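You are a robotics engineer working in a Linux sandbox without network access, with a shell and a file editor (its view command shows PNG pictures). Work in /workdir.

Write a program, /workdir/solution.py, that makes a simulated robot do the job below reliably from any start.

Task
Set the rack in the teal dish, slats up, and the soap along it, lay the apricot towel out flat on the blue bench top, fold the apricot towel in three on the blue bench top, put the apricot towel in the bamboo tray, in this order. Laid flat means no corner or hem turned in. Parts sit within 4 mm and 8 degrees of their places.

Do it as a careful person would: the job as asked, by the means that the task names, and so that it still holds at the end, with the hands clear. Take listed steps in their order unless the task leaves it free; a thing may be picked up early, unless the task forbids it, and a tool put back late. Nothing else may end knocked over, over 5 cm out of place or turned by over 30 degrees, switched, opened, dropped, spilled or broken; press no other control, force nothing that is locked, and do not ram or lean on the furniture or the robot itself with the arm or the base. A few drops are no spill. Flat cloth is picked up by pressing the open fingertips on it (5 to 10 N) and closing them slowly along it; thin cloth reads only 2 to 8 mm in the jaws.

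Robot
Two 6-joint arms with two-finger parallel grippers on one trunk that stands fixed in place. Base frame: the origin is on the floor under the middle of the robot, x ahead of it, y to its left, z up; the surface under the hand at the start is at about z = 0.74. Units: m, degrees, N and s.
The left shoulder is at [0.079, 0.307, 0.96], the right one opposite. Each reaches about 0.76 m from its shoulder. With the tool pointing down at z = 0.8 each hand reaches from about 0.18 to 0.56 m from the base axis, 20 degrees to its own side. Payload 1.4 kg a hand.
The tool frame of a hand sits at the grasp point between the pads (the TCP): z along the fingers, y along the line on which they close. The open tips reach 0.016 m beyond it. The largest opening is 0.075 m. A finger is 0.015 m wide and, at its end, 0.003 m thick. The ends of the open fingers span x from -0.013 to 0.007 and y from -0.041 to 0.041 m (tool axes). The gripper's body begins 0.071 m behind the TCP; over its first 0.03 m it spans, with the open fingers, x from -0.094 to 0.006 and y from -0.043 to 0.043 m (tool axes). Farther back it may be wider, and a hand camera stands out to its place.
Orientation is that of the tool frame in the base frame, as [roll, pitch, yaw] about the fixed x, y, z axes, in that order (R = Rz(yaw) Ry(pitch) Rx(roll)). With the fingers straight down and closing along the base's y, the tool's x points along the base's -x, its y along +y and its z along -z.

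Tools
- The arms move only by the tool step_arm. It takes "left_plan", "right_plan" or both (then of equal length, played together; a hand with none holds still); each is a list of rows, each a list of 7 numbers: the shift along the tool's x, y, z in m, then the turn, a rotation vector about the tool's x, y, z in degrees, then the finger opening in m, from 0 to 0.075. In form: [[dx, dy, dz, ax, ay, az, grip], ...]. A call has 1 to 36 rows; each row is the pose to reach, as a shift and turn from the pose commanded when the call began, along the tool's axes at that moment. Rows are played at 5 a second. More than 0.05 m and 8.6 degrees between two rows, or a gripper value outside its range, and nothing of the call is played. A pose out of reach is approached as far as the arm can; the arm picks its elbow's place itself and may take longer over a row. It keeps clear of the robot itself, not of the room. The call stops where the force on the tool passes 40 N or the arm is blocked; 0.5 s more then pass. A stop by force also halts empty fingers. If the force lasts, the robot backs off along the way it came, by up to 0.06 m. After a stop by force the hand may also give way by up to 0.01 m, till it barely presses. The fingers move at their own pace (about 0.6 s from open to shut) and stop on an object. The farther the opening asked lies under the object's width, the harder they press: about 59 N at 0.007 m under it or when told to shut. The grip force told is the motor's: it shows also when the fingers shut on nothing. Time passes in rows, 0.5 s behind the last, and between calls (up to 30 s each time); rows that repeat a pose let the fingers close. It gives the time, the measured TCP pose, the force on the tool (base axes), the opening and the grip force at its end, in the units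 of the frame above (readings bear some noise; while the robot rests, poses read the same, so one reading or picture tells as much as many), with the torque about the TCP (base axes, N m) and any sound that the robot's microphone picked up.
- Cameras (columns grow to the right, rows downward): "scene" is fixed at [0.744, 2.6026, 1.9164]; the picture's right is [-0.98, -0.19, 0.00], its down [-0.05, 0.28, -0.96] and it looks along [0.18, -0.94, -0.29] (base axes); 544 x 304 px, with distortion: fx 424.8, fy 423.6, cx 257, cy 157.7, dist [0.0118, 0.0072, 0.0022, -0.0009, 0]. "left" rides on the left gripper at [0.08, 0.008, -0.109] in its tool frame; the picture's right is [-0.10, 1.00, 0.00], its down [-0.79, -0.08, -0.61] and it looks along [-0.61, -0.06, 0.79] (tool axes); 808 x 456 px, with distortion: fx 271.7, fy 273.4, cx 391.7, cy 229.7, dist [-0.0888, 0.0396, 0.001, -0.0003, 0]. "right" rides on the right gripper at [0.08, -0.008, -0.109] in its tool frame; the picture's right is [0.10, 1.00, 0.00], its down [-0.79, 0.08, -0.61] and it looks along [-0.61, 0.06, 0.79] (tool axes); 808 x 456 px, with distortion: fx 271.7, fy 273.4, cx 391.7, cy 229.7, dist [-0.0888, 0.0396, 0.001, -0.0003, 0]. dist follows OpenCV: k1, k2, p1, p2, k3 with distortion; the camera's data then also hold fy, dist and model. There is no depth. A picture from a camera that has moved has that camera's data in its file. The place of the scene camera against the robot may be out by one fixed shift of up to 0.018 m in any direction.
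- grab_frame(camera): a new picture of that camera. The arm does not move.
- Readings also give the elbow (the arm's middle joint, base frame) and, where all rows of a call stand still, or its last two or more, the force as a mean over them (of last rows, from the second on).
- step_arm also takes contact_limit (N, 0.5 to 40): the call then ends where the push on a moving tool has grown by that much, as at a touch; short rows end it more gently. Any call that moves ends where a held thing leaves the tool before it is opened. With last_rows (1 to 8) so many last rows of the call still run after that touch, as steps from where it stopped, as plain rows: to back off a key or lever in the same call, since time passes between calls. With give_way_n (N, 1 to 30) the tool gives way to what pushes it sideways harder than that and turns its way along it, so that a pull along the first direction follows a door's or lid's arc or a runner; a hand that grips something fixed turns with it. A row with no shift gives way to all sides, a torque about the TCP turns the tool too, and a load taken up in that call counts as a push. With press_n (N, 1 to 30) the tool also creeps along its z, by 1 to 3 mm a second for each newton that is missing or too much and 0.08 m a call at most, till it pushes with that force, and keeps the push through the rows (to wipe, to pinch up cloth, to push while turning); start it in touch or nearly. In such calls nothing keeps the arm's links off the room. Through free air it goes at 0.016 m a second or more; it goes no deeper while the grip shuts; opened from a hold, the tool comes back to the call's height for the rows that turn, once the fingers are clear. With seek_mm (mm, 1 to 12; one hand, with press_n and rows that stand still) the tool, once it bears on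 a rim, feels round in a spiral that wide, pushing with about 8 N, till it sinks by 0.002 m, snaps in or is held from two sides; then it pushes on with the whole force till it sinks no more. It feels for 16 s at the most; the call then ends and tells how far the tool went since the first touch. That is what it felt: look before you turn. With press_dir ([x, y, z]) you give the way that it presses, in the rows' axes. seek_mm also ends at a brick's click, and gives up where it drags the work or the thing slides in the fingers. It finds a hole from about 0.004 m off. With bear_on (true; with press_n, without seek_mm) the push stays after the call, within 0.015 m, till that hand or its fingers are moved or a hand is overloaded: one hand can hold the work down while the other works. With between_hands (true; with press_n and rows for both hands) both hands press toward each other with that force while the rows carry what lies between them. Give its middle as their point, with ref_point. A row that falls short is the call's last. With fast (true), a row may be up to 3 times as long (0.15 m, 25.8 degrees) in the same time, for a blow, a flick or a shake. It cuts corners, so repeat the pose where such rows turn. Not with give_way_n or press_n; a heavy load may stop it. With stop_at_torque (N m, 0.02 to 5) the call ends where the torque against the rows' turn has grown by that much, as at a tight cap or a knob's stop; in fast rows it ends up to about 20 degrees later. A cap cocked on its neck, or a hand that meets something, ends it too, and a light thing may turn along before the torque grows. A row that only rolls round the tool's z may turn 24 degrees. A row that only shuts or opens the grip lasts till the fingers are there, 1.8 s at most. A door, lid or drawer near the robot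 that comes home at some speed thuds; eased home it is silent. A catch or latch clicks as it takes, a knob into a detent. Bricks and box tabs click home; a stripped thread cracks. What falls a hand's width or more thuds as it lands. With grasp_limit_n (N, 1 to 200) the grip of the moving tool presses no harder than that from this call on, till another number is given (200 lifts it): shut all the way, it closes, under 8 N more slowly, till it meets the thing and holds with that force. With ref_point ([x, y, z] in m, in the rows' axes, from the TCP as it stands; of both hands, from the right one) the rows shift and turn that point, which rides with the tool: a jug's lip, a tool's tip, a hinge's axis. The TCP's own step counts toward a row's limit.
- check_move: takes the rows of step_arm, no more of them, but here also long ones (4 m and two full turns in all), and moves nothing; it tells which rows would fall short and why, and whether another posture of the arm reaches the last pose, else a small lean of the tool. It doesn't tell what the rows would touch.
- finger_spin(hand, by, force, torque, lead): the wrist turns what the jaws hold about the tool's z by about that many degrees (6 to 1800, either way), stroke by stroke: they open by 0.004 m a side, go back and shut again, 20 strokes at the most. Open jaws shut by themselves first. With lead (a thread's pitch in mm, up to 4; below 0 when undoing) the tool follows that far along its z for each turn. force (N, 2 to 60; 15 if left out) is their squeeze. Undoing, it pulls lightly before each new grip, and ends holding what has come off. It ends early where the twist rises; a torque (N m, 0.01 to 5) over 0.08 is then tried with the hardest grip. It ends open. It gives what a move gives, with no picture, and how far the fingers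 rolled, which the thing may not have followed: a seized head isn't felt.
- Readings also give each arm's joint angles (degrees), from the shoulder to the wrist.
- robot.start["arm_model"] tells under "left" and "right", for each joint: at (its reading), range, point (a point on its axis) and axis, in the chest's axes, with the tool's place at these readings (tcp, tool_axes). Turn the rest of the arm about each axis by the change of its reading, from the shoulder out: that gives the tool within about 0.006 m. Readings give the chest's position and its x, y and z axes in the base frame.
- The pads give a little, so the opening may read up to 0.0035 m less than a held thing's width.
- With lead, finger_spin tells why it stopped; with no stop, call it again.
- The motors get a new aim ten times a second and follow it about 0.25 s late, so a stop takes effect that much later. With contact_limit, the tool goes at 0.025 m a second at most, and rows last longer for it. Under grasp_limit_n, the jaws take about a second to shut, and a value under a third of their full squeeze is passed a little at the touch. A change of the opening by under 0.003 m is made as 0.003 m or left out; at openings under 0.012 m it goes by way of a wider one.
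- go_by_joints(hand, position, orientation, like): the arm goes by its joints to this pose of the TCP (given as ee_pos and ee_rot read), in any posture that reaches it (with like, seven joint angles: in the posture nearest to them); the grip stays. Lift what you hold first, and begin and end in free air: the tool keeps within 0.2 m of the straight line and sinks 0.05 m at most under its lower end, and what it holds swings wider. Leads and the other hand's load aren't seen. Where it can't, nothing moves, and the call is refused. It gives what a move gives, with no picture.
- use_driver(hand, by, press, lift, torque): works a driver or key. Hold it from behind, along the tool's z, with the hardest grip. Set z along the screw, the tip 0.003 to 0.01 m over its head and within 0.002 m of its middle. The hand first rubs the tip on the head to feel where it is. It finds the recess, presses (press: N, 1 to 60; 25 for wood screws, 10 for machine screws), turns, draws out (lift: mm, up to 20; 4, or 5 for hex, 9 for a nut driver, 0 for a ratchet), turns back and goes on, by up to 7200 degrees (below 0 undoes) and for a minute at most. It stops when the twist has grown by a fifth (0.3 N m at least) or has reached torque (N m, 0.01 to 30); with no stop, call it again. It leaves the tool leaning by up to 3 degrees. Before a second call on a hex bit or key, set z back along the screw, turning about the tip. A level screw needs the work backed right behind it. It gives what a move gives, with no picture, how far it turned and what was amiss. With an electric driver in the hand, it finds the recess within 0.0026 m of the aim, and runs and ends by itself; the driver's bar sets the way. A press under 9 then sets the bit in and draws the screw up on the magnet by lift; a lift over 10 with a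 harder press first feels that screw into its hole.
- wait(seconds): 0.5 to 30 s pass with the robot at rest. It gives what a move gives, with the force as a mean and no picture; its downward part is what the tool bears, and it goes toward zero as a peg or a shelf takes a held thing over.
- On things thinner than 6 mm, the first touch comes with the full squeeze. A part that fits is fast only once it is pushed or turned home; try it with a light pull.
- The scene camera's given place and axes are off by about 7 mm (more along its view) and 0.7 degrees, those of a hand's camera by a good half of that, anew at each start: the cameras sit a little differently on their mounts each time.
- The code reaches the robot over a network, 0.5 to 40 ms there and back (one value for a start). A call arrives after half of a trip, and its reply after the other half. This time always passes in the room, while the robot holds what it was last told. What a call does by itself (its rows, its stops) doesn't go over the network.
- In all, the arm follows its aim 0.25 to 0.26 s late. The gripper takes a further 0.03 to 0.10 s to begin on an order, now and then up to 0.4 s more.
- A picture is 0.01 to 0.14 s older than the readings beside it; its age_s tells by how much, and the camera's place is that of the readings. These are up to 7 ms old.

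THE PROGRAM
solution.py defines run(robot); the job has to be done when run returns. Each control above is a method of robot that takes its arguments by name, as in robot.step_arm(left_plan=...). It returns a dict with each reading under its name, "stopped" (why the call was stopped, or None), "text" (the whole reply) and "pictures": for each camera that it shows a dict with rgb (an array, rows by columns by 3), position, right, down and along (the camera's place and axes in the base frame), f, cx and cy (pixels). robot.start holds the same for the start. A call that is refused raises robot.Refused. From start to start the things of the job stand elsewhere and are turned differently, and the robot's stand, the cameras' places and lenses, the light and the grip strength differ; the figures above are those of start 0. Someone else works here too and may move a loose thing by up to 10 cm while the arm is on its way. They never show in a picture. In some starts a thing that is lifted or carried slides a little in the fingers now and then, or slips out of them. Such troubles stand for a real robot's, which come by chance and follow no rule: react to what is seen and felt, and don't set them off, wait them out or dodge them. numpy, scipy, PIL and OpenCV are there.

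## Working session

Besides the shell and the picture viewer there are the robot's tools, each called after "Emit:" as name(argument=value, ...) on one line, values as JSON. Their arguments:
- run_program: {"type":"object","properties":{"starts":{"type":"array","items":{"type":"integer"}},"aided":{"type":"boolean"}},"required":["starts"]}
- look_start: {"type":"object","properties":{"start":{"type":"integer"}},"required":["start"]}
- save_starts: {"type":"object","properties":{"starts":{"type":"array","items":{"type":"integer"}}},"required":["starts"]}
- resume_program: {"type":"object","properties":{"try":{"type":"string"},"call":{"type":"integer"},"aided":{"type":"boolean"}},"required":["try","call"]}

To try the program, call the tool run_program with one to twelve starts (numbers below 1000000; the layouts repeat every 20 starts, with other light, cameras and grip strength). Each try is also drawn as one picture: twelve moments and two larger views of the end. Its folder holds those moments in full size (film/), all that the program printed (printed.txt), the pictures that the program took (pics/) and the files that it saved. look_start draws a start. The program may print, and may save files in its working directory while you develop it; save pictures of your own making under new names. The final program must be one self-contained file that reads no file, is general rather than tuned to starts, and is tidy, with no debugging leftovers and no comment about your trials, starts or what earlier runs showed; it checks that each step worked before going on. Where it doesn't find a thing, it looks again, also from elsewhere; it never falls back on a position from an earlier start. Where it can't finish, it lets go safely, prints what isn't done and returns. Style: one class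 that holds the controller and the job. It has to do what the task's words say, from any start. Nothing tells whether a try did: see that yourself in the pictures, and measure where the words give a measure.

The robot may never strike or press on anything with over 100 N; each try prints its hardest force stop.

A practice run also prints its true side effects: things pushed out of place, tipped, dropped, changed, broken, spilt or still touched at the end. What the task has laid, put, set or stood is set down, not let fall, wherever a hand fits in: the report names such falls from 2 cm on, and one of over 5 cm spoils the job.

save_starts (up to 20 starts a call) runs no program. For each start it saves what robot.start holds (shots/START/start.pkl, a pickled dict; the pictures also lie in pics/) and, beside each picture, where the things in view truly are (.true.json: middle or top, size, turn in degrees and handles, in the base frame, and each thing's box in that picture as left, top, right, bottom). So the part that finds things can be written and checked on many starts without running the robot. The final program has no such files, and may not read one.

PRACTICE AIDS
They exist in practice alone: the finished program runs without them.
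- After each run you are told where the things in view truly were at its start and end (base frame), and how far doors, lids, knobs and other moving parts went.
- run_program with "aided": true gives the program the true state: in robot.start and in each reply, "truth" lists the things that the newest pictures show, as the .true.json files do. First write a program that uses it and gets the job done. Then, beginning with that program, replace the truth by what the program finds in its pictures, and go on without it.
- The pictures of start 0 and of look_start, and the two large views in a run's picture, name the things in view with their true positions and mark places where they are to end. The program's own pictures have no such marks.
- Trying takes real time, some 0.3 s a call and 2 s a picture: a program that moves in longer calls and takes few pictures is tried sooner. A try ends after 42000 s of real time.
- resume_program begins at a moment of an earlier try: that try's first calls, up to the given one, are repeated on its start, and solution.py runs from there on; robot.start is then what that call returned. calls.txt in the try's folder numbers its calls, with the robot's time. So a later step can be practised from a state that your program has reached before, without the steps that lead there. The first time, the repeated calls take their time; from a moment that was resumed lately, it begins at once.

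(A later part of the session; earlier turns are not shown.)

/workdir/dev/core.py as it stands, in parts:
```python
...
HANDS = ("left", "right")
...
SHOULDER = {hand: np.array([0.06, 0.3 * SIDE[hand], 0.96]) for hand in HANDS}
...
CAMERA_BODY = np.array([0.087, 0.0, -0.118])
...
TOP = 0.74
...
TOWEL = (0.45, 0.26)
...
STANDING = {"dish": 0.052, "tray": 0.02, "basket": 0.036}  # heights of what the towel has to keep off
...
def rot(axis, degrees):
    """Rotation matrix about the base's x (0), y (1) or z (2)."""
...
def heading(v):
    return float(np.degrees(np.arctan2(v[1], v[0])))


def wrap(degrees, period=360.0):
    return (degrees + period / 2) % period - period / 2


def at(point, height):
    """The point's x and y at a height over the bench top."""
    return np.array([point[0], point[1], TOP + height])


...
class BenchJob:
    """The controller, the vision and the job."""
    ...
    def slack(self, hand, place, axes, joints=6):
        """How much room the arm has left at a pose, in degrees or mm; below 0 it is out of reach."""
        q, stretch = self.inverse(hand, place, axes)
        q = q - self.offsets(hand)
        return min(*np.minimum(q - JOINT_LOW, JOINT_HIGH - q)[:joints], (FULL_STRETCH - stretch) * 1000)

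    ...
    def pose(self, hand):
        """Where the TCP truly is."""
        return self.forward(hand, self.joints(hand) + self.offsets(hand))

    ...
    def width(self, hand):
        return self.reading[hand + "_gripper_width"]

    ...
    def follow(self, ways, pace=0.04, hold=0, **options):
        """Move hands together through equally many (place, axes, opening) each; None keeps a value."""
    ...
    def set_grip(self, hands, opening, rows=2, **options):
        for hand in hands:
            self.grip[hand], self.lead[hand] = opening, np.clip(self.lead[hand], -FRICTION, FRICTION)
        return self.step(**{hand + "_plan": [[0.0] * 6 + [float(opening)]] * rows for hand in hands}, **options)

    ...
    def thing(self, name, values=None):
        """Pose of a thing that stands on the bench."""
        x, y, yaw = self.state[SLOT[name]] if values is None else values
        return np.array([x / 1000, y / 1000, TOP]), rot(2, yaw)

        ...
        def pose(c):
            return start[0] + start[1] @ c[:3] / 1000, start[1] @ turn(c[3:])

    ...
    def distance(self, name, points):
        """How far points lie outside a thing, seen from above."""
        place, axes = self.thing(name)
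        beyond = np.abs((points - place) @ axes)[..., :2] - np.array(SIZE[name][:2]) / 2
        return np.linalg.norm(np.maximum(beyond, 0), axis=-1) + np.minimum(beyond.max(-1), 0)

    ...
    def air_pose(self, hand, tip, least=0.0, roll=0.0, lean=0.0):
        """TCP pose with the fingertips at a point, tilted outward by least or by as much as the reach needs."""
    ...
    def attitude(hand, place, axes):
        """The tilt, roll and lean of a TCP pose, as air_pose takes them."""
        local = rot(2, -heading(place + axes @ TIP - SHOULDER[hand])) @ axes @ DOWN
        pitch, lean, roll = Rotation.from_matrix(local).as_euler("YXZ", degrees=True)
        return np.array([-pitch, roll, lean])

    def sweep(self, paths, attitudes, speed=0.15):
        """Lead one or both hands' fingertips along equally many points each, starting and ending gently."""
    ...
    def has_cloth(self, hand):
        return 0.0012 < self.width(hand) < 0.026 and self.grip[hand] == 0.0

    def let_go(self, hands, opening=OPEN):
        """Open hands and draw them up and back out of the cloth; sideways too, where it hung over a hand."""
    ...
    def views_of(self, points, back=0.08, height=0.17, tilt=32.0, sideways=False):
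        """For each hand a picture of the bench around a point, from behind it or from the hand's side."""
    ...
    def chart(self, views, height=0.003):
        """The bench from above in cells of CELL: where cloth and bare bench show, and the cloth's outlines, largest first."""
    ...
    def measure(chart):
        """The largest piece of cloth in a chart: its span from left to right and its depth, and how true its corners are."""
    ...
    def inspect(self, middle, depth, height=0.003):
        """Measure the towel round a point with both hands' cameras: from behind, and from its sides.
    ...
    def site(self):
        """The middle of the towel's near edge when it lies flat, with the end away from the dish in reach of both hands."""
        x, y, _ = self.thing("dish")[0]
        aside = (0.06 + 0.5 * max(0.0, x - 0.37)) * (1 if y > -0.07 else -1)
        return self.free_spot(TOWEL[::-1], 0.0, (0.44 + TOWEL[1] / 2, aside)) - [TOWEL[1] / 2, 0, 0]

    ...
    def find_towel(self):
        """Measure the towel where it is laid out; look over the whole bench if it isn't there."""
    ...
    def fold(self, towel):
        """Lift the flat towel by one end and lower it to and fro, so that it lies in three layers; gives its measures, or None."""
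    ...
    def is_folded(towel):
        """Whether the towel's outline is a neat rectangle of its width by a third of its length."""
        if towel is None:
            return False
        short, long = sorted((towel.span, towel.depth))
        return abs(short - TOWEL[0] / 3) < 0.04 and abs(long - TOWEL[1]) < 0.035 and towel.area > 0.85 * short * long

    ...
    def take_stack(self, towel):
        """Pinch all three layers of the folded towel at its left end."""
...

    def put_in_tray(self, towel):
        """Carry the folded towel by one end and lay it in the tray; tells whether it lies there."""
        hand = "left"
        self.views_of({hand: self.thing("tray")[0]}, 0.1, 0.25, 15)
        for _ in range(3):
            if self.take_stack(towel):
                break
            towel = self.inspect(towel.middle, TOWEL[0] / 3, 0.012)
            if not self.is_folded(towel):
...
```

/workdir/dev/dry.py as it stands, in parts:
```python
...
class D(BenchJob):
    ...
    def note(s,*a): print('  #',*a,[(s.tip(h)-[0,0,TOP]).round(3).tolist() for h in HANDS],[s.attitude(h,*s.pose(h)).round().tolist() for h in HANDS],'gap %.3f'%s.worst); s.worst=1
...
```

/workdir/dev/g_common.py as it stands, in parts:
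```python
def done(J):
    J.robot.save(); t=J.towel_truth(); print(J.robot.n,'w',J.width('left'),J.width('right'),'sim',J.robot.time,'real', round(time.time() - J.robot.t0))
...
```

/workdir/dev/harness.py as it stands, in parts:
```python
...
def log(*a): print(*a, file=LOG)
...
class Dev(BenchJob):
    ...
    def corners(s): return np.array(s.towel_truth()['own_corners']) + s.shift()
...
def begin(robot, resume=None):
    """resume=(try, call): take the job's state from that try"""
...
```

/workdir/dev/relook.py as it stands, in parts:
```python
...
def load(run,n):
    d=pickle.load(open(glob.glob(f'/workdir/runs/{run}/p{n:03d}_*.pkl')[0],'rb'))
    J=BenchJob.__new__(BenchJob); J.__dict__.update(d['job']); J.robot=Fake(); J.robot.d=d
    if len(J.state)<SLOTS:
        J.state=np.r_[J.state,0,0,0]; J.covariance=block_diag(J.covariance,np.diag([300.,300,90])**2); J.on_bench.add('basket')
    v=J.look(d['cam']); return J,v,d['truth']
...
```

```bash
cd /workdir/dev; cat part1_motion.py part3_parts.py
```

```text
    # ------------------------------------------------------------------ kinematics

    @staticmethod
    def forward(hand, q):
        """TCP pose at six joint angles."""
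        axes = rot(2, -SIDE[hand] * q[0])
        place = SHOULDER[hand] + axes[:, 0] * SHOULDER_OUT
        for angle, link in ((q[1], (0, 0, UPPER_ARM)), (q[2] - 90, (FOREARM[0], 0, FOREARM[1])),
                            (q[3] - 90, (0, 0, -WRIST_DROP))):
            axes = axes @ rot(1, angle)
            place = place + axes @ link
        axes = axes @ rot(0, SIDE[hand] * (q[4] - 90)) @ rot(2, SIDE[hand] * q[5])
        return place + axes @ WRIST_TO_TCP, axes @ DOWN

    @staticmethod
    def inverse(hand, place, axes):
        """Joint angles for a TCP pose, and how far the arm is stretched for it."""
        wrist = place - axes @ DOWN @ WRIST_TO_TCP - SHOULDER[hand]
        swing = heading(wrist)
        local = rot(2, -swing) @ axes @ DOWN
        pitch = np.arctan2(local[0, 2], local[2, 2])
        out = np.hypot(*wrist[:2]) - SHOULDER_OUT + WRIST_DROP * np.sin(pitch)
        up = wrist[2] + WRIST_DROP * np.cos(pitch)
        stretch, forearm = np.hypot(out, up), np.hypot(*FOREARM)
        bend = np.arccos(np.clip((stretch ** 2 - UPPER_ARM ** 2 - forearm ** 2) / (2 * UPPER_ARM * forearm), -1, 1))
        q2 = np.arctan2(out, up) - np.arctan2(forearm * np.sin(bend), UPPER_ARM + forearm * np.cos(bend))
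        q3 = bend + np.arctan2(FOREARM[1], FOREARM[0])
        q5 = np.pi / 2 - SIDE[hand] * np.arcsin(np.clip(local[1, 2], -1, 1))
        q6 = SIDE[hand] * np.arctan2(local[1, 0], local[1, 1])
        return np.r_[-SIDE[hand] * swing, np.degrees([q2, q3, pitch - q2 - q3 + np.pi, q5, q6])], stretch

    def slack(self, hand, place, axes, joints=6):
        """How much room the arm has left at a pose, in degrees or mm; below 0 it is out of reach."""
        q, stretch = self.inverse(hand, place, axes)
        q = q - self.offsets(hand)
        return min(*np.minimum(q - JOINT_LOW, JOINT_HIGH - q)[:joints], (FULL_STRETCH - stretch) * 1000)

    def offsets(self, hand):
        return self.state[SLOT[hand]][:6] + self.play[hand]

    def read_pose(self, hand):
        axes = Rotation.from_euler("xyz", self.reading[hand + "_ee_rot"], degrees=True).as_matrix()
        return np.array(self.reading[hand + "_ee_pos"], float), axes

    def joints(self, hand):
        return self.inverse(hand, *self.read_pose(hand))[0]

    def pose(self, hand):
        """Where the TCP truly is."""
        return self.forward(hand, self.joints(hand) + self.offsets(hand))

    def tip(self, hand):
        place, axes = self.pose(hand)
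        return place + axes @ TIP

    def width(self, hand):
        return self.reading[hand + "_gripper_width"]

    # ------------------------------------------------------------------ motion

    def step(self, **arguments):
        reply = self.robot.step_arm(**arguments)
        self.reading.update(reply)
        return reply["stopped"]

    def between(self, hand, start, end, count):
        """Poses from start to end: in a straight line where the arm can follow that, else by its joints."""
        parts = np.arange(1, count + 1) / count
        line = [start[0] + (end[0] - start[0]) * t for t in parts]
        change = turn_of(end[1] @ start[1].T)
        q0, q1 = self.inverse(hand, *start)[0], self.inverse(hand, *end)[0]
        by_joints = [self.forward(hand, q0 + (q1 - q0) * t) for t in parts]
        least = min(0.0, self.slack(hand, *start), self.slack(hand, *end)) - 1.0
        for way in ([(p, turn(change * t) @ start[1]) for p, t in zip(line, parts)],
                    [(p, pose[1]) for p, pose in zip(line, by_joints)]):
            if all(self.slack(hand, *pose) >= least for pose in way):
                return way
        return by_joints

    def follow(self, ways, pace=0.04, hold=0, **options):
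        """Move hands together through equally many (place, axes, opening) each; None keeps a value."""
        last = {hand: self.pose(hand) for hand in ways}
        rows = {hand: [] for hand in ways}
        for goals in zip(*ways.values()):
            ends = {hand: (last[hand][0] if g[0] is None else np.asarray(g[0], float),
                           last[hand][1] if g[1] is None else g[1]) for hand, g in zip(ways, goals)}
            count = 1
            while True:
                legs = {hand: [last[hand]] + self.between(hand, last[hand], ends[hand], count) for hand in ways}
                excess = max(self.stride(a, b, pace, 7.5) for leg in legs.values() for a, b in zip(leg, leg[1:]))
                if excess <= 1.0 or count > 100:
                    break
                count = max(count + 1, int(np.ceil(count * excess)))
            for hand, goal in zip(ways, goals):
                opening = self.grip[hand] if goal[2] is None else goal[2]
                rows[hand] += [(*pose, opening) for pose in legs[hand][1:]]
                self.grip[hand] = opening
            last = ends
        return self.play_rows({hand: rows[hand] + rows[hand][-1:] * hold for hand in ways}, **options)

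    @staticmethod
    def stride(a, b, length, angle):
        """The step between two poses, as a share of the greatest one allowed."""
        return max(np.linalg.norm(b[0] - a[0]) / length, np.linalg.norm(turn_of(b[1] @ a[1].T)) / angle)

    def play_rows(self, rows, yielding=False, **options):
        """Send rows of true poses, with each joint's aim ahead of the joint by what its friction holds back.

        What else an arm falls short by is made up for in the next call, unless it is yielding.
        """
        aims, limits = {}, np.array([0.0495, 8.5]) * (3 if options.get("fast") else 1)
        for hand in rows:
            before, lead = self.joints(hand), self.lead[hand]
            aims[hand] = [(before + lead, rows[hand][0][2])]
            for place, axes, opening in rows[hand]:
                q = self.inverse(hand, place, axes)[0] - self.offsets(hand)
                lead = np.clip(lead + 12 * (q - before), -FRICTION, FRICTION)
                aims[hand].append((q + lead, opening))
                before = q
        i = 1
        while i < len(next(iter(aims.values()))):
            if all(self.stride(self.forward(hand, aim[i - 1][0]), self.forward(hand, aim[i][0]), *limits) <= 1
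                   for hand, aim in aims.items()):
                i += 1
            else:
                for aim in aims.values():
                    aim.insert(i, ((aim[i - 1][0] + aim[i][0]) / 2, aim[i][1]))
        for first in range(0, i - 1, 36):
            plans = {}
            for hand, aim in aims.items():
                p0, r0 = self.forward(hand, aim[first][0])
                poses = [(*self.forward(hand, q), opening) for q, opening in aim[first + 1:first + 37]]
                plans[hand + "_plan"] = [[float(v) for v in (*(r0.T @ (p - p0)), *turn_of(r0.T @ r), opening)]
                                         for p, r, opening in poses]
            stopped = self.step(**plans, **options)
            if any(np.linalg.norm(self.forward(hand, aim[:first + 37][-1][0])[0] - self.read_pose(hand)[0]) > 0.04
                   for hand, aim in aims.items()):
                stopped = stopped or "fell short"
            for hand, aim in aims.items():
                lead = aim[:first + 37][-1][0] - self.joints(hand)
                self.lead[hand] = np.zeros(6) if stopped else lead if yielding else np.clip(lead, -FRICTION, FRICTION)
            if stopped:
                return stopped
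        return None

    def move(self, hand, place=None, axes=None, opening=None, **options):
        return self.follow({hand: [(place, axes, opening)]}, **options)

    def settle(self, hand, place, axes, within=0.001, tries=4):
        """Work a hand up to a pose against the joints' friction; its height may be off by twice as much."""
        for attempt in range(tries + 1):
            now = self.pose(hand)
            if np.linalg.norm((now[0] - place) * [1, 1, 0.5]) < within and self.stride(now, (now[0], axes), 1, 1.2) < 1:
                return True
            if attempt < tries:
                self.move(hand, place, axes, pace=0.012)
        return False

    def set_grip(self, hands, opening, rows=2, **options):
        for hand in hands:
            self.grip[hand], self.lead[hand] = opening, np.clip(self.lead[hand], -FRICTION, FRICTION)
        return self.step(**{hand + "_plan": [[0.0] * 6 + [float(opening)]] * rows for hand in hands}, **options)

    def rise(self, hands, height):
        """Lift hands straight up until their tips are at least that high over the bench."""
        ways = {}
        for hand in hands:
            lack = TOP + height - self.tip(hand)[2]
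            if lack > 0.005:
                ways[hand] = [(self.pose(hand)[0] + [0, 0, lack], None, None)]
        if ways:
            self.follow(ways)

    @staticmethod
    def rest_pose(hand):
        return np.array([0.27, 0.4 * SIDE[hand], 0.98]), facing(0.0)


    # ------------------------------------------------------------------ finding things

    def survey(self):
        """Look over the bench from several postures, so that both arms are modelled."""
        for x, y, z, yaw in ((0.32, 0.22, 0.99, -10), (0.42, 0.27, 0.97, -75), (0.36, 0.16, 0.92, 20)):
            self.follow({hand: [(np.array([x, 0.04 + y * SIDE[hand], z]), facing(yaw * SIDE[hand]), OPEN)]
                         for hand in HANDS}, hold=1)
            for hand in HANDS:
                self.look(hand)

    def park(self, hands):
        """Take hands up and out of the way."""
        hands = [hand for hand in hands if np.linalg.norm(self.pose(hand)[0] - self.rest_pose(hand)[0]) > 0.03]
        if hands:
            self.rise(hands, 0.12)
            self.follow({hand: [(*self.rest_pose(hand), None)] for hand in hands})

    def lookouts(self, first):
        """Pictures of the bench from one place after another, beginning with the given hand."""
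        for x, y, z, yaw, tilt in ((0.33, 0.13, 0.95, -10, 0), (0.42, 0.3, 0.98, -60, 10), (0.3, 0.3, 0.99, 15, 5),
                                   (0.5, 0.1, 0.98, -25, 25), (0.26, 0.05, 0.93, -30, 0), (0.55, 0.35, 0.98, 10, 25)):
            for hand in (first, OTHER[first]):
                self.park([OTHER[hand]])
                self.rise([hand], 0.12)
                self.move(hand, np.array([x, y * SIDE[hand], z]), facing(yaw * SIDE[hand], tilt), hold=1)
                yield self.look(hand)

    def find(self, name, hand):
        """Look from place to place until a thing that stands on the bench is seen."""
        if not any(name in view.seen for view in self.lookouts(hand)):
            raise RuntimeError(f"the {name} is not to be seen")

    # ------------------------------------------------------------------ rack and soap

    def place_of(self, name):
        """Where a part belongs."""
        place, axes = self.thing("dish")
        return at(place + axes @ self.rack_offset * (0.7 if name == "soap" else 0.0), SEAT[name]), axes

    @staticmethod
    def grasp_pose(pose, flip, tilt, above=0.0):
        """TCP pose for taking a part by its long sides."""
        axes = facing(heading(pose[1][:, 0]) + flip, tilt)
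        return pose[0] + [0, 0, GRASP_HEIGHT + above] - axes @ TIP, axes

    def plan_carry(self, source, target, hands=HANDS):
        """The hand, the flips at both ends and the tilt that best reach both poses, or None."""
        options = []
        for hand in hands:
            for tilt in (0, 8, -8, 16, 24, 32):
                ends = [max((min(self.slack(hand, *self.grasp_pose(pose, flip, tilt, above)) for above in (0.0, 0.06)), flip)
                            for flip in (0, 180)) for pose in (source, target)]
                room = min(ends[0][0], ends[1][0])
                if room > 3:
                    options.append((min(room, 18) - 0.3 * abs(tilt), hand, ends[0][1], ends[1][1], tilt))
        return max(options)[1:] if options else None

    def distance(self, name, points):
        """How far points lie outside a thing, seen from above."""
        place, axes = self.thing(name)
        beyond = np.abs((points - place) @ axes)[..., :2] - np.array(SIZE[name][:2]) / 2
        return np.linalg.norm(np.maximum(beyond, 0), axis=-1) + np.minimum(beyond.max(-1), 0)

    def room_for_part(self, spot, source):
        """Whether a part that comes from source can be set down at a spot."""
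        return self.distance("bench", spot) < -0.06 and all(
            self.distance(name, spot) > 0.07 or np.linalg.norm(self.thing(name)[0] - source) < 0.01 for name in self.on_bench)

    def halfway(self, source, target):
        """A free spot on the bench from which a part can be carried on, where no single carry does it."""
        near = self.thing("bench")[0][0] - SIZE["bench"][0] / 2
        spots = [(at((x, y), 0.0), rot(2, yaw)) for x in np.arange(near + 0.07, 0.62, 0.03)
                 for y in self.thing("bench")[0][1] + np.arange(-0.2, 0.16, 0.03) for yaw in (0, 45, 90, 135)]
        for spot in sorted(spots, key=lambda spot: np.linalg.norm(spot[0] - [0.4, 0.0, TOP])):
            if self.room_for_part(spot[0], source[0]) and self.plan_carry(source, spot) and self.plan_carry(spot, target):
                return spot
        raise RuntimeError("a part is out of reach")

    def part_seen(self, view, name):
        """A part's pose in the picture: on the bench, or in or on the dish."""
        if name in view.seen:
            return self.thing(name)
        beside = view.mask["bench"] | view.mask["dish"] | (view.mask["wood"] & (name == "soap"))
        match = self.track(view, name, self.place_of(name), [12, 12, 4, 8, 8, 8], beside, margin=24)
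        if match is None or match.agreeing < 0.75 * len(match.rays):
            match = self.search(view, name, SEAT[name], beside) or match
        if match is None or self.distance("dish", match.pose[0]) > 0.02:
            match = self.search(view, name)
        if match is None or match.doubt[:2].max() > 2.5:
            return None
        return match.pose

    def pick(self, name, source, target):
        """Take a part up. Returns (hand, the part's pose in the tool frame), or None with empty hands."""
        opening = SIZE[name][1] + 0.016
        for _ in range(6):
            plan = self.plan_carry(source, target) or self.plan_carry(source, self.halfway(source, target))
            hand, flip, _, tilt = plan
            hover = self.grasp_pose(source, flip, tilt, 0.035)
            self.park([OTHER[hand]])
            if np.linalg.norm(self.pose(hand)[0] - hover[0]) > 0.02 or np.linalg.norm(turn_of(hover[1] @ self.pose(hand)[1].T)) > 12:
                self.rise([hand], 0.08)
                self.move(hand, hover[0] + [0, 0, 0.04], hover[1], opening)
            self.move(hand, *hover, opening, pace=0.025, hold=1)
            seen = self.part_seen(self.look(hand), name)
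            if seen is None:
                return None
            twist = wrap(heading(seen[1][:, 0]) - heading(source[1][:, 0]), 180)
            near = np.linalg.norm(seen[0] - source[0]) < 0.008 and abs(twist) < 8
            source = seen[0], rot(2, heading(source[1][:, 0]) + twist)
            if near:
                break
        else:
            return None
        grasp = self.grasp_pose(source, flip, tilt)
        self.settle(hand, *self.grasp_pose(source, flip, tilt, 0.016), 0.002, 3)
        if not self.move(hand, *grasp, pace=0.006, contact_limit=8):
            self.settle(hand, *grasp, 0.0008, 4)
        if abs(self.pose(hand)[0][2] - grasp[0][2]) < 0.003:
            self.set_grip([hand], 0.0, 6, grasp_limit_n=25)
            place, axes = self.pose(hand)
            inside = axes.T @ (source[0] + [0, 0, 0.012] - place) * [1, 0, 1] - axes.T @ [0, 0, 0.012]
            if self.holds(hand, name):
                self.on_bench.discard(name)
                self.move(hand, place + [0, 0, TOP + CARRY_HEIGHT - source[0][2]], axes)
                return hand, (inside, grasp[1].T @ source[1])
        self.set_grip([hand], OPEN, 3)
        self.rise([hand], 0.08)
        return None

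    def holds(self, hand, name):
        return -0.007 < self.width(hand) - SIZE[name][1] < 0.006

    def held_pose(self, view, name, held):
        """A held part's pose in the tool frame, corrected by the picture."""
        place, axes = view.tool
        beside = view.mask["bench"] | view.mask["dish"] | (view.mask["wood"] & (name == "soap"))
        match = self.track(view, name, (place + axes @ held[0], axes @ held[1]), [10, 2, 3, 1.5, 6, 2], beside, margin=30)
        return held if match is None else (axes.T @ (match.pose[0] - place), axes.T @ match.pose[1])

    def carry_pose(self, hand, held, target, above):
        """TCP pose that has the held part level, that high over the target."""
        poses = []
        for flip in (0, 180):
            axes = target[1] @ rot(2, flip) @ held[1].T
            poses.append((target[0] + [0, 0, above] - axes @ held[0], axes))
        return max(poses, key=lambda pose: self.slack(hand, *pose))

    def put(self, hand, name, held, spot=None):
        """Carry the held part to its place, or to a spot on the bench, and set it down."""
        clear, low = (0.018 if name == "rack" else 0.01), 0.0015
        above, trims = clear, 0
        for attempt in range(14):
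            target = spot or self.place_of(name)
            far = np.linalg.norm((self.tip(hand) - target[0])[:2]) > 0.018
            if far:
                above = clear
            goal = self.carry_pose(hand, held, target, TOP + CARRY_HEIGHT - target[0][2] if far else above)
            if self.slack(hand, *goal) < 0 and not spot:
                spot = self.halfway_in_hand(hand, held)
                continue
            if far:
                self.rise([hand], CARRY_HEIGHT + GRASP_HEIGHT)
                self.move(hand, *goal, pace=0.025, hold=1)
            else:
                self.settle(hand, *goal, *((0.0015, 2) if above == clear else (0.0008, 4)))
            if not self.holds(hand, name):
                break
            view = self.look(hand)
            held = self.held_pose(view, name, held)
            if not spot and "dish" not in view.seen:
                self.rise([hand], 0.09 + 0.005 * attempt)
                self.look(hand)
                above = clear
                continue
            target = spot or self.place_of(name)
            off = self.carry_pose(hand, held, target, above)[0] - self.pose(hand)[0]
            if far or np.linalg.norm(off) > (0.004 if above == clear else 0.006):
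                above = clear
            elif above == clear:
                self.settle(hand, *self.carry_pose(hand, held, target, clear - 0.003), 0.001, 4)
                self.settle(hand, *self.carry_pose(hand, held, target, 0.005), 0.0012, 2)
                if self.pose(hand)[0][2] < self.carry_pose(hand, held, target, 0.009)[0][2]:
                    above = low
            elif np.hypot(*off[:2]) < 0.0012 + 0.0003 * trims:
                break
            else:
                trims += 1
        else:
            self.move(hand, self.pose(hand)[0] - [0, 0, self.tip(hand)[2] - TOP - GRASP_HEIGHT], contact_limit=4)
        self.set_grip([hand], SIZE[name][1] + 0.01, 3)
        place = self.pose(hand)[0]
        self.follow({hand: [(place + [0, 0, 0.02], None, None), (place + [0, 0, 0.045], None, OPEN)]}, pace=0.012, hold=2)

    def halfway_in_hand(self, hand, held):
        """A free spot on the bench that the hand reaches with the part as it holds it."""
        place, axes = self.pose(hand)
        spots = [(at(place + rot(2, a)[:, 0] * r, 0.0), rot(2, heading((axes @ held[1])[:, 0])))
                 for r in (0.0, 0.04, 0.08, 0.12, 0.16) for a in range(0, 360, 30)]
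        for spot in spots:
            if self.room_for_part(spot[0], place) and self.slack(hand, *self.carry_pose(hand, held, spot, 0.02)) > 3:
                return spot
        raise RuntimeError("no free spot for a part")

    def seat(self, name):
        """Bring a part to its place and check it there; again if it isn't well within the limits."""
        source, hand = (self.thing(name) if name in self.found else None), "right" if name == "rack" else "left"
        for attempt in range(8):
            if "dish" not in self.found:
                self.find("dish", hand)
            if source is None:
                source = next(filter(None, (self.part_seen(view, name) for view in self.lookouts(hand))), None)
            if source is None:
                raise RuntimeError(f"the {name} is not to be seen")
            taken = self.pick(name, source, self.place_of(name))
            if taken:
                hand, held = taken
                direct = self.slack(hand, *self.carry_pose(hand, held, self.place_of(name), 0.02)) > 0
                self.put(hand, name, held, None if direct else self.halfway(source, self.place_of(name)))
            view = self.look(hand)
            source = self.part_seen(view, name) if taken else None
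            if source is None or "dish" not in view.seen:
                continue
            place, axes = self.place_of(name)
            off = source[0] - place
            twist = wrap(heading(source[1][:, 0]) - heading(axes[:, 0]), 180)
            level = abs(off[2]) < 0.004 and source[1][2, 2] > np.cos(np.radians(5))
            if level and np.hypot(*off[:2]) < 0.0022 + 0.0003 * attempt and abs(twist) < 4.5:
                if name == "rack":
                    self.rack_offset = axes.T @ off * [1, 1, 0]
                return
        raise RuntimeError(f"the {name} would not sit in its place")
```

```bash
cd /workdir/dev; ls ../runs/030*/ | head -60 | tr '\n' ' '; echo; grep -n -E "##|FOLDED|TRAY" ../runs/030*/log.txt | cut -c1-260 | tail -22; cat sh.py; cat ev.sh lg.sh; nproc
```

```text
calls.txt film film.png log.txt p164_left.pkl p165_right.pkl p167_left.pkl p168_right.pkl p171_left.pkl p178_right.pkl p180_right.pkl p182_right.pkl p184_right.pkl p189_end.pkl p191_stroke.pkl p193_stroke.pkl p195_stroke.pkl p197_stroke.pkl p199_stroke.pkl p201_stroke.pkl p203_stroke.pkl p205_stroke.pkl p208_stroke.pkl p210_left.pkl p211_right.pkl p213_left.pkl p214_right.pkl p216_left.pkl p218_left.pkl p223_stack.pkl p225_lifted.pkl p227_overtray.pkl p229_down.pkl p234_left.pkl p236_left.pkl pics printed.txt solution.py st 
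27:  ## corners [([0.729, -0.206], 117, 0.066, 'B7')]
30:  ## corners [([0.71, -0.217], 117, 0.06, 'B8')]
33:  ## again []
38:  ## end 188 0.106 [0.58 0.02 0.74] LA22 RB10 [[462, -135, 19], [683, -200, 2], [772, 208, 3], [509, 247, 3]] 0.95
40:  ## stroke 190 LA24 RB12 [[470, -121, 100], [694, -170, 100], [761, 197, 3], [499, 227, 3]] box [[465, -127], [704, -162], [761, 197], [499, 227]] top 117 0.88
42:  ## stroke 192 LA22 RB14 [[484, -19, 270], [690, -126, 267], [767, 118, 3], [510, 164, 3]] box [[480, -25], [712, -116], [767, 118], [510, 164]] top 286 0.55
44:  ## stroke 194 LA20 RB19 [[500, 58, 416], [662, -107, 415], [677, -124, 11], [527, 84, 14]] box [[499, 58], [678, -126], [686, -121], [527, 84]] top 435 0.1
46:  ## stroke 196 LA16 RB11 [[570, 137, 469], [627, -77, 469], [616, -111, 68], [594, 148, 68]] box [[561, 135], [618, -113], [644, -92], [597, 147]] top 483 0.11
48:  ## stroke 198 LA14 RB17 [[621, 148, 442], [674, -61, 430], [687, -74, 28], [643, 181, 43]] box [[611, 145], [687, -88], [687, -88], [643, 181]] top 455 0.11
50:  ## stroke 200 LA22 RB19 [[482, 123, 308], [530, -101, 284], [683, -87, 3], [619, 170, 4]] box [[482, 123], [537, -128], [683, -87], [619, 170]] top 324 0.4
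52:  ## stroke 202 LA15 RB19 [[616, 150, 160], [657, -73, 139], [683, -87, 3], [619, 170, 3]] box [[482, 126], [539, -129], [683, -87], [619, 170]] top 176 0.38
54:  ## stroke 204 LA22 RB18 [[496, 125, 34], [539, -103, 20], [682, -88, 3], [619, 170, 3]] box [[482, 126], [539, -129], [682, -88], [619, 170]] top 49 0.38
57:  ## stroke 207 [[492, 128, 30], [524, -121, 21], [682, -88, 3], [619, 170, 3]] box [[482, 126], [524, -121], [682, -88], [619, 170]] top 49 0.38
61:  ## inspect0 211 mid [0.576 0.021] yaw 12 span 0.283 depth 0.165 ext [0.171 0.289] area 0.0433 diag 0.296 flat False TRUE 0.38 top 49 diag 288 306 [[492, 127, 30], [524, -122, 21], [682, -89, 3], [619, 169, 3]] 
65:  ## inspect 214 mid [0.578 0.02 ] yaw 14 span 0.281 depth 0.168 ext [0.176 0.286] area 0.0447 diag 0.299 flat False TRUE 0.38 top 49 diag 288 306 [[492, 127, 30], [524, -122, 21], [682, -89, 3], [619, 169, 3]] 
66:FOLDED True
75:  ## stack 222 0.0069 LD62 [[479, 142, 33], [522, -105, 22], [680, -66, 3], [592, 184, 5]] 0.36
77:  ## lifted 224 LD71 [[504, 39, 255], [564, -4, 50], [642, 77, 49], [536, 69, 249]] 0.11
79:  ## over tray 226 LD77 [[648, 386, 266], [729, 383, 60], [701, 498, 45], [646, 421, 237]] 0.11
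81:  ## down 228 LD66 [[443, 361, 36], [705, 388, 21], [662, 504, 8], [501, 421, 7]] box [[447, 493], [443, 361], [705, 388], [678, 522]] top 50 0.32
89:  ## inspect 236 mid [0.594 0.447] yaw 2 span 0.150 depth 0.203 ext [0.212 0.156] area 0.0287 diag 0.234 flat False TRUE 0.34 top 37 diag 266 207 [[444, 350, 23], [704, 388, 21], [661, 504, 8], [500, 421, 7]] 
90:TRAY False
import sys,glob,pickle,os
from PIL import Image,ImageDraw
# sh.py cols width run:idx,idx ...   (idx: python index into the run's pictures, or pNN)
cols=int(sys.argv[1]); w=int(sys.argv[2]); fs=[]
for a in sys.argv[3:]:
    r,ix=a.split(':')
    for d in sorted(glob.glob(f'/workdir/runs/{r}'),key=lambda d:int(d.split('start')[-1])):
        P=sorted(glob.glob(d+'/p*.pkl'))
        for i in ix.split(','):
            if '~' in i: lo,hi=i.split('~'); fs+=[p for p in P if int(lo)<=int(os.path.basename(p)[1:4])<=int(hi or 999)]
            elif i[0]=='p': fs+=glob.glob(f'{d}/p{int(i[1:]):03d}_*.pkl')
            else: fs.append(P[int(i)])
h=w*456//808
im=Image.new('RGB',(w*cols,h*((len(fs)+cols-1)//cols)))
for i,f in enumerate(fs):
    a=Image.fromarray(pickle.load(open(f,'rb'))['pic']['rgb']).resize((w,h),Image.LANCZOS).rotate(180)
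    ImageDraw.Draw(a).text((3,3),f.split('start')[-1][:-4],fill=(255,255,0)); im.paste(a,(w*(i%cols),h*(i//cols)))
im.save('/tmp/z.png')
#!/bin/bash
# ev.sh run-glob : compact events
for r in $(ls -d /workdir/runs/$1 | sort -t t -k3 -n); do echo "== ${r##*/}"; python3 - $r/log.txt <<'P'
import sys,re,ast
out=[]
for l in open(sys.argv[1]):
    if '## ' not in l: continue
    w=l.split('## ')[1].split(); t=w[0]
    if t=='round': out.append('\n '+w[1]+':'+''.join(k[0].upper()+v[0] for k,v in re.findall(r"'(left|right)': '(\w+)'",l)))
    elif t=='fresh': out.append('f'+w[-3])
    elif t=='taken': out.append('T%s %s'%(w[2][1:],' '.join(x for x in w[3:5] if x[0] in 'LR')))
    elif t in('corners','again'): out.append(t[0]+'['+','.join(re.findall(r"'([A-D]\d+)'",l))+']')
    elif t=='inspect':
        m=re.search(r'span (\S+) depth (\S+) .*area (\S+) diag (\S+) flat (\w).*TRUE (\S+)',l); out.append('I(%s)'%(' '.join(m.groups()).replace('0.','.') if m else 'none'))
    elif t=='site': out.append(l.split('site')[1].strip())
    else: out.append(t+'('+l.split()[-1].replace('0.','.')+')')
print(' '.join(out))
P
done
#!/bin/bash
# lg.sh run-glob regex [cols]
for r in $(ls -d /workdir/runs/$1 | sort -t t -k3 -n); do echo "== ${r##*/}"; grep -v '^[0-9]* look' $r/log.txt | sed 's/play_rows<//; s/\], \[/|/g; s/, /,/g; s/0\./\./g' | grep -E "$2" | cut -c1-${3:-140}; done
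2
```

```bash
cd /workdir/dev; python3 sh.py 3 520 '030*:p214,p218,p223,p225,p227,p229,p234,p236'; sed -n 66,90p ../runs/030*/log.txt | grep -v '##' | cut -c1-150
```

```text
FOLDED True
215 370.9 play_rows<views_of<put_in_tray 18 L[0.448 0.43  0.251] w0.0749 F[-0.6, -0.2, -0.5] 
216 look left ['tray']
217 374.0 play_rows<hover<take_stack 12 L[0.524 0.137 0.083] w0.0749 F[-0.2, 0.1, 0.0] 
218 look left ['soap']
219 375.6 play_rows<move<pinch 4 L[0.547 0.144 0.038] w0.0601 F[-6.0, 0.9, -0.2] 
220 377.7 press<pinch<take_stack<put_in_tray 8 L[0.55  0.144 0.013] w0.0601 F[0.2, -0.8, 1.2] 
221 380.8 press<pinch<take_stack<put_in_tray 9 L[0.557 0.137 0.006] w0.0073 F[1.0, -0.6, 8.2] 
222 381.9 play_rows<move<pinch 3 L[0.547 0.141 0.013] w0.0069 F[2.0, -0.6, -1.1] 
224 386.4 play_rows<sweep<carry<put_in_tray 20 L[0.572 0.035 0.301] w0.0069 F[2.3, -0.9, 0.7] 
226 392.2 play_rows<sweep<carry<put_in_tray 26 L[0.673 0.453 0.301] w0.0066 F[3.3, 0.4, 2.0] 
228 398.6 play_rows<sweep<carry<put_in_tray 29 L[0.446 0.455 0.026] w0.0066 F[-1.8, 0.2, 1.7] 
230 399.9 set_grip<put_in_tray 3 L[0.443 0.454 0.024] w0.0297 F[-2.0, -1.6, 0.6] 
231 401.9 play_rows<put_in_tray 7 L[0.415 0.452 0.082] w0.0297 F[2.7, 1.9, -0.3] 
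232 402.6 play_rows<rise<views_of 1 L[0.413 0.452 0.099] w0.0297 F[-1.8, -1.8, -1.8] 
233 405.5 play_rows<views_of<in_tray 12 L[0.512 0.385 0.27 ] w0.0749 F[-4.0, -1.2, -2.3] 
234 look left ['tray']
235 407.0 play_rows<views_of<in_tray 4 L[0.514 0.496 0.273] w0.0749 F[-3.8, -1.5, -0.7] 
236 look left ['tray']
TRAY False
```

View /tmp/z.png

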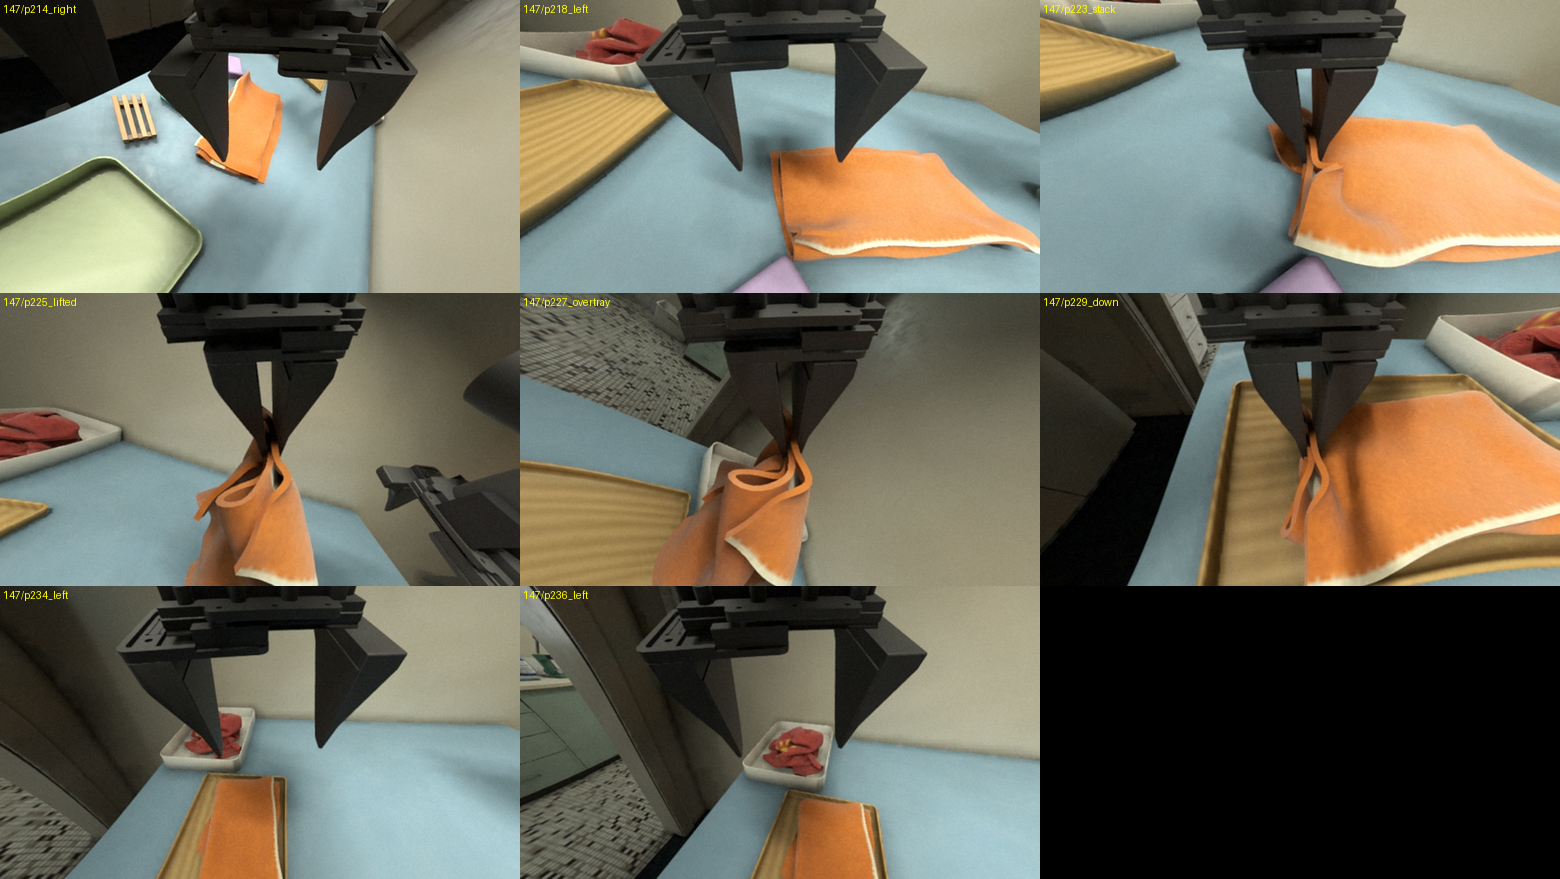

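```bash
cd /workdir/dev; cat ed.py; mkdir -p old30; cp part*.py old30/; python3 - <<'E'
from ed import *
s=open('part7_fold.py').read()
i=s.index('    def put_in_tray(self, towel):')
s=s[:i]+'''    def carry_stack(self, points, yaw, tilt, speed):
        """Lead the left hand with the folded towel along points; tells whether it holds on."""
        roll = np.clip(yaw - heading(points[-1] - SHOULDER["left"]), -104, 104)
        self.sweep({"left": points}, {"left": (tilt, roll, 0)}, speed)
        return self.has_cloth("left")

    def put_in_tray(self, towel):
        """Carry the folded towel by one end and lay it in the tray; tells whether it lies there."""
        hand = "left"
        self.views_of({hand: self.thing("tray")[0]}, 0.17, 0.22, 5)
        for _ in range(3):
            if self.take_stack(towel):
                break
            towel = self.inspect(towel.middle, TOWEL[0] / 3, 0.012)
            if not self.is_folded(towel):
                return False
        else:
            return False
        self.note("stack", self.width(hand))
        self.hold[hand] = "anywhere"
        start = self.tip(hand)
        place, axes = self.thing("tray")
        axes = rot(2, wrap(heading(axes[:, 0]), 180))
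        yaw = wrap(heading(self.pose(hand)[1][:, 1]) - 90)
        turned = yaw + heading(axes[:, 0]) + 90 - heading(towel.ahead)
        lift = [at(start - aside * towel.across, height) for aside, height in ((0.0, 0.05), (0.05, 0.18), (0.11, 0.31))]
        if not self.carry_stack(lift, yaw, 0, 0.1):
            return False
        self.note("lifted")
        for tilt, steps in self.LAYS:
            lower = [at(place + axes @ [x, y, 0], z) for x, y, z in steps]
            if not self.carry_stack(lower[:1], turned, tilt, 0.1):
                return False
            self.note("over tray")
            if not self.carry_stack(lower[1:], turned, tilt, 0.08):
                return False
            self.note("down", tilt)
        self.set_grip([hand], 0.025, 3)
        self.hold[hand] = None
        self.follow({hand: [(self.pose(hand)[0] + shift, None, None) for shift in (axes @ [-0.012, 0, 0.012], axes @ [-0.04, 0, 0.06])]},
                    pace=0.012)
        return self.in_tray()

    def in_tray(self):
        """Whether the towel lies folded inside the tray."""
        place = self.thing("tray")[0]
        views = [view for back, aside in ((0.2, -0.04), (0.19, 0.05), (0.06, 0.0))
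                 for view in self.views_of({"left": place + [0, aside, 0]}, back, 0.23, 0)]
        towel = self.measure(self.chart(views, 0.018))
        self.note("inspect", towel)
        return self.is_folded(towel) and all(self.distance("tray", c) < 0.008 for c in towel.corners.values())
'''
open('part7_fold.py','w').write(s)
E
cat > /tmp/m.py <<'E'
def main(J):
    J.let_go(HANDS,0.05); J.note('flat'); STANDING["rack"]=0.0; site=J.site(); J.site=site.copy
    t=J.find_towel()
    f=J.fold(t); log('FOLDED',f is not None)
    if f is None: return
    log('TRAY',J.put_in_tray(f))
def run(robot):
    J = begin(robot,('021_start147',160))
    for k in ('FOLD','ROLL','END','LIMIT','ROUNDS'): J.__dict__.pop(k,None)
    J.SNAP={k:['left'] for k in ('over tray','down')}; J.clamp=dict.fromkeys(HANDS); J.hold=dict.fromkeys(HANDS,'flat')
    base=[(.12,.01,.31),(.12,.01,.26),(.06,.01,.2),(-.03,.01,.135),(-.1,.01,.08),(-.135,.01,.05),(-.135,.01,.024)]
    side=[(.12,.01,.31),(.12,.01,.26),(.06,.015,.2),(-.03,.03,.135),(-.11,.05,.085),(-.135,.045,.06),(-.135,.005,.035),(-.135,.01,.024)]
    push=[(.12,.01,.31),(.12,.01,.26),(.06,.015,.2),(-.03,.02,.145),(-.13,.04,.1),(-.16,.04,.07),(-.135,.005,.035),(-.135,.01,.024)]
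    J.LAYS=[(50,base),(50,side),(0,side),(50,push)]
    try: main(J)
    except Exception: print(traceback.format_exc()[-600:])
    done(J)
E
cat g_common.py /tmp/m.py > m.py; ./build.sh m.py; PYTHONPATH=$PYTHONPATH:. python3 - <<'E'
import core,pickle,numpy as np
from core import *
J=BenchJob.__new__(BenchJob); J.__dict__.update(pickle.load(open('/workdir/runs/030_start147/st/214.pkl','rb')))
for tx,ty in ((.542,.451),(.45,.6),(.45,.38),(.6,.6)):
  for tilt in (0,35,50):
    out=[]
    for x,y,z in [(.12,.01,.31),(-.03,.01,.135),(-.16,.04,.07),(-.135,.01,.024)]:
        tip=at((tx+x,ty+y),z); roll=90-heading(tip-SHOULDER['left'])
        p,a=J.air_pose('left',tip,tilt,roll); out.append((round(J.slack('left',p,a)),round(J.attitude('left',p,a)[0]),round((p+a@CAMERA_BODY)[2]-TOP,3)))
    print(tx,ty,tilt,out)
E
cat lay.py | head -30
```

```text
import re
def sub(f,a,b):
    s=open(f).read(); assert s.count(a)==1,(f,a,s.count(a)); open(f,'w').write(s.replace(a,b))
def cut(f,name,new):
    s=open(f).read(); m=re.search(r'    (@staticmethod\n    )?def %s\(.*?(?=\n    (@staticmethod|def |# ---)|\Z)'%name,s,re.S); assert m,name
    open(f,'w').write(s[:m.start()]+new.strip('\n')+'\n'+s[m.end():])
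0.542 0.451 0 [(9, 47, np.float64(0.384)), (8, 1, np.float64(0.269)), (39, 0, np.float64(0.204)), (47, 0, np.float64(0.158))]
0.542 0.451 35 [(7, 47, np.float64(0.385)), (51, 35, np.float64(0.228)), (35, 35, np.float64(0.154)), (34, 35, np.float64(0.112))]
0.542 0.451 50 [(20, 50, np.float64(0.379)), (49, 50, np.float64(0.198)), (20, 50, np.float64(0.121)), (21, 50, np.float64(0.081))]
0.45 0.6 0 [(8, 45, np.float64(0.373)), (7, 2, np.float64(0.267)), (32, 0, np.float64(0.204)), (42, 0, np.float64(0.158))]
0.45 0.6 35 [(9, 45, np.float64(0.373)), (69, 35, np.float64(0.211)), (47, 35, np.float64(0.137)), (42, 35, np.float64(0.094))]
0.45 0.6 50 [(32, 50, np.float64(0.361)), (50, 50, np.float64(0.177)), (31, 50, np.float64(0.1)), (28, 50, np.float64(0.057))]
0.45 0.38 0 [(8, 27, np.float64(0.422)), (28, 0, np.float64(0.269)), (47, 0, np.float64(0.204)), (44, 0, np.float64(0.158))]
0.45 0.38 35 [(33, 35, np.float64(0.411)), (39, 35, np.float64(0.232)), (10, 35, np.float64(0.156)), (8, 35, np.float64(0.117))]
0.45 0.38 50 [(41, 50, np.float64(0.384)), (23, 50, np.float64(0.205)), (-5, 50, np.float64(0.125)), (-4, 50, np.float64(0.087))]
0.6 0.6 0 [(7, 73, np.float64(0.313)), (9, 27, np.float64(0.233)), (8, 6, np.float64(0.197)), (9, 4, np.float64(0.154))]
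0.6 0.6 35 [(8, 73, np.float64(0.312)), (42, 35, np.float64(0.218)), (72, 35, np.float64(0.146)), (68, 35, np.float64(0.103))]
0.6 0.6 50 [(8, 73, np.float64(0.313)), (61, 50, np.float64(0.186)), (56, 50, np.float64(0.111)), (55, 50, np.float64(0.069))]
from core import *
import glob,json,pickle
np.set_printoptions(precision=3,suppress=True,linewidth=200)
def layout(s,cls=BenchJob):
    T={}
    for f in glob.glob(f'/workdir/shots/{s}/**/*.true.json',recursive=True):
        d=json.load(open(f)); d=d if isinstance(d,list) else d.get('things',d)
        for t in d: T[t['name']]=t
    J=cls(SimpleNamespace(start=pickle.load(open(f'/workdir/shots/{s}/start.pkl','rb'))))
    for k,n in dict(dish='teal soap dish',tray=' tray',basket='basket',bench='bench',rack='rack',soap='guest soap').items():
        t=[v for m,v in T.items() if n in m]
        if t: c=t[0].get('centre') or t[0].get('top'); J.state[SLOT[k]]=c[0]*1e3,c[1]*1e3,t[0].get('yaw',0)+90*(k in('tray','bench'))
    if not J.state[SLOT['basket']].any(): J.state[SLOT['basket']]=[*T['apricot towel']['centre'][:2],0]*np.array([1e3,1e3,1]) if 'apricot towel' in T else (520,-290,0)
    return J,T
```

Emit:
resume_program(try="021_start147", call=160, aided=true)

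```text
start 147: the program ran to its end; ended at 451 s after 76 calls; force stops 0; side effects: none; picture: runs/031_start147/film.png
truly, at the start (base frame, m): teal soap dish middle [0.423, -0.034, 0.748], turned -88.0 degrees; slatted soap rack middle [0.422, -0.153, 0.751], turned 151.0 degrees; lavender guest soap middle [0.438, 0.134, 0.752], turned 132.0 degrees; apricot towel middle [0.521, -0.329, 0.76], its own corners [[0.439, -0.226, 0.769], [0.42, -0.405, 0.747], [0.593, -0.435, 0.782], [0.622, -0.247, 0.747]], 31% lying open; blue bench top top [0.678, 0.12, 0.74], turned -90.0 degrees; guest tray top [0.542, 0.451, 0.745], turned -90.0 degrees; towel basket middle [0.523, -0.33, 0.757], turned -96.0 degrees
truly, at the end (base frame, m): teal soap dish middle [0.423, -0.034, 0.748], turned -88.0 degrees; slatted soap rack middle [0.418, -0.154, 0.751], turned 150.0 degrees; lavender guest soap middle [0.438, 0.134, 0.752], turned 132.0 degrees; apricot towel middle [0.528, 0.452, 0.756], its own corners [[0.402, 0.408, 0.748], [0.654, 0.431, 0.752], [0.628, 0.344, 0.743], [0.544, 0.519, 0.748]], 42% lying open; blue bench top top [0.678, 0.12, 0.74], turned -90.0 degrees; guest tray top [0.542, 0.451, 0.745], turned -90.0 degrees; bamboo tray middle [0.542, 0.451, 0.75], turned -90.0 degrees; towel basket middle [0.522, -0.333, 0.757], turned -96.0 degrees
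236 w 0.0749 0.0749 sim 450.9 real 1254
```

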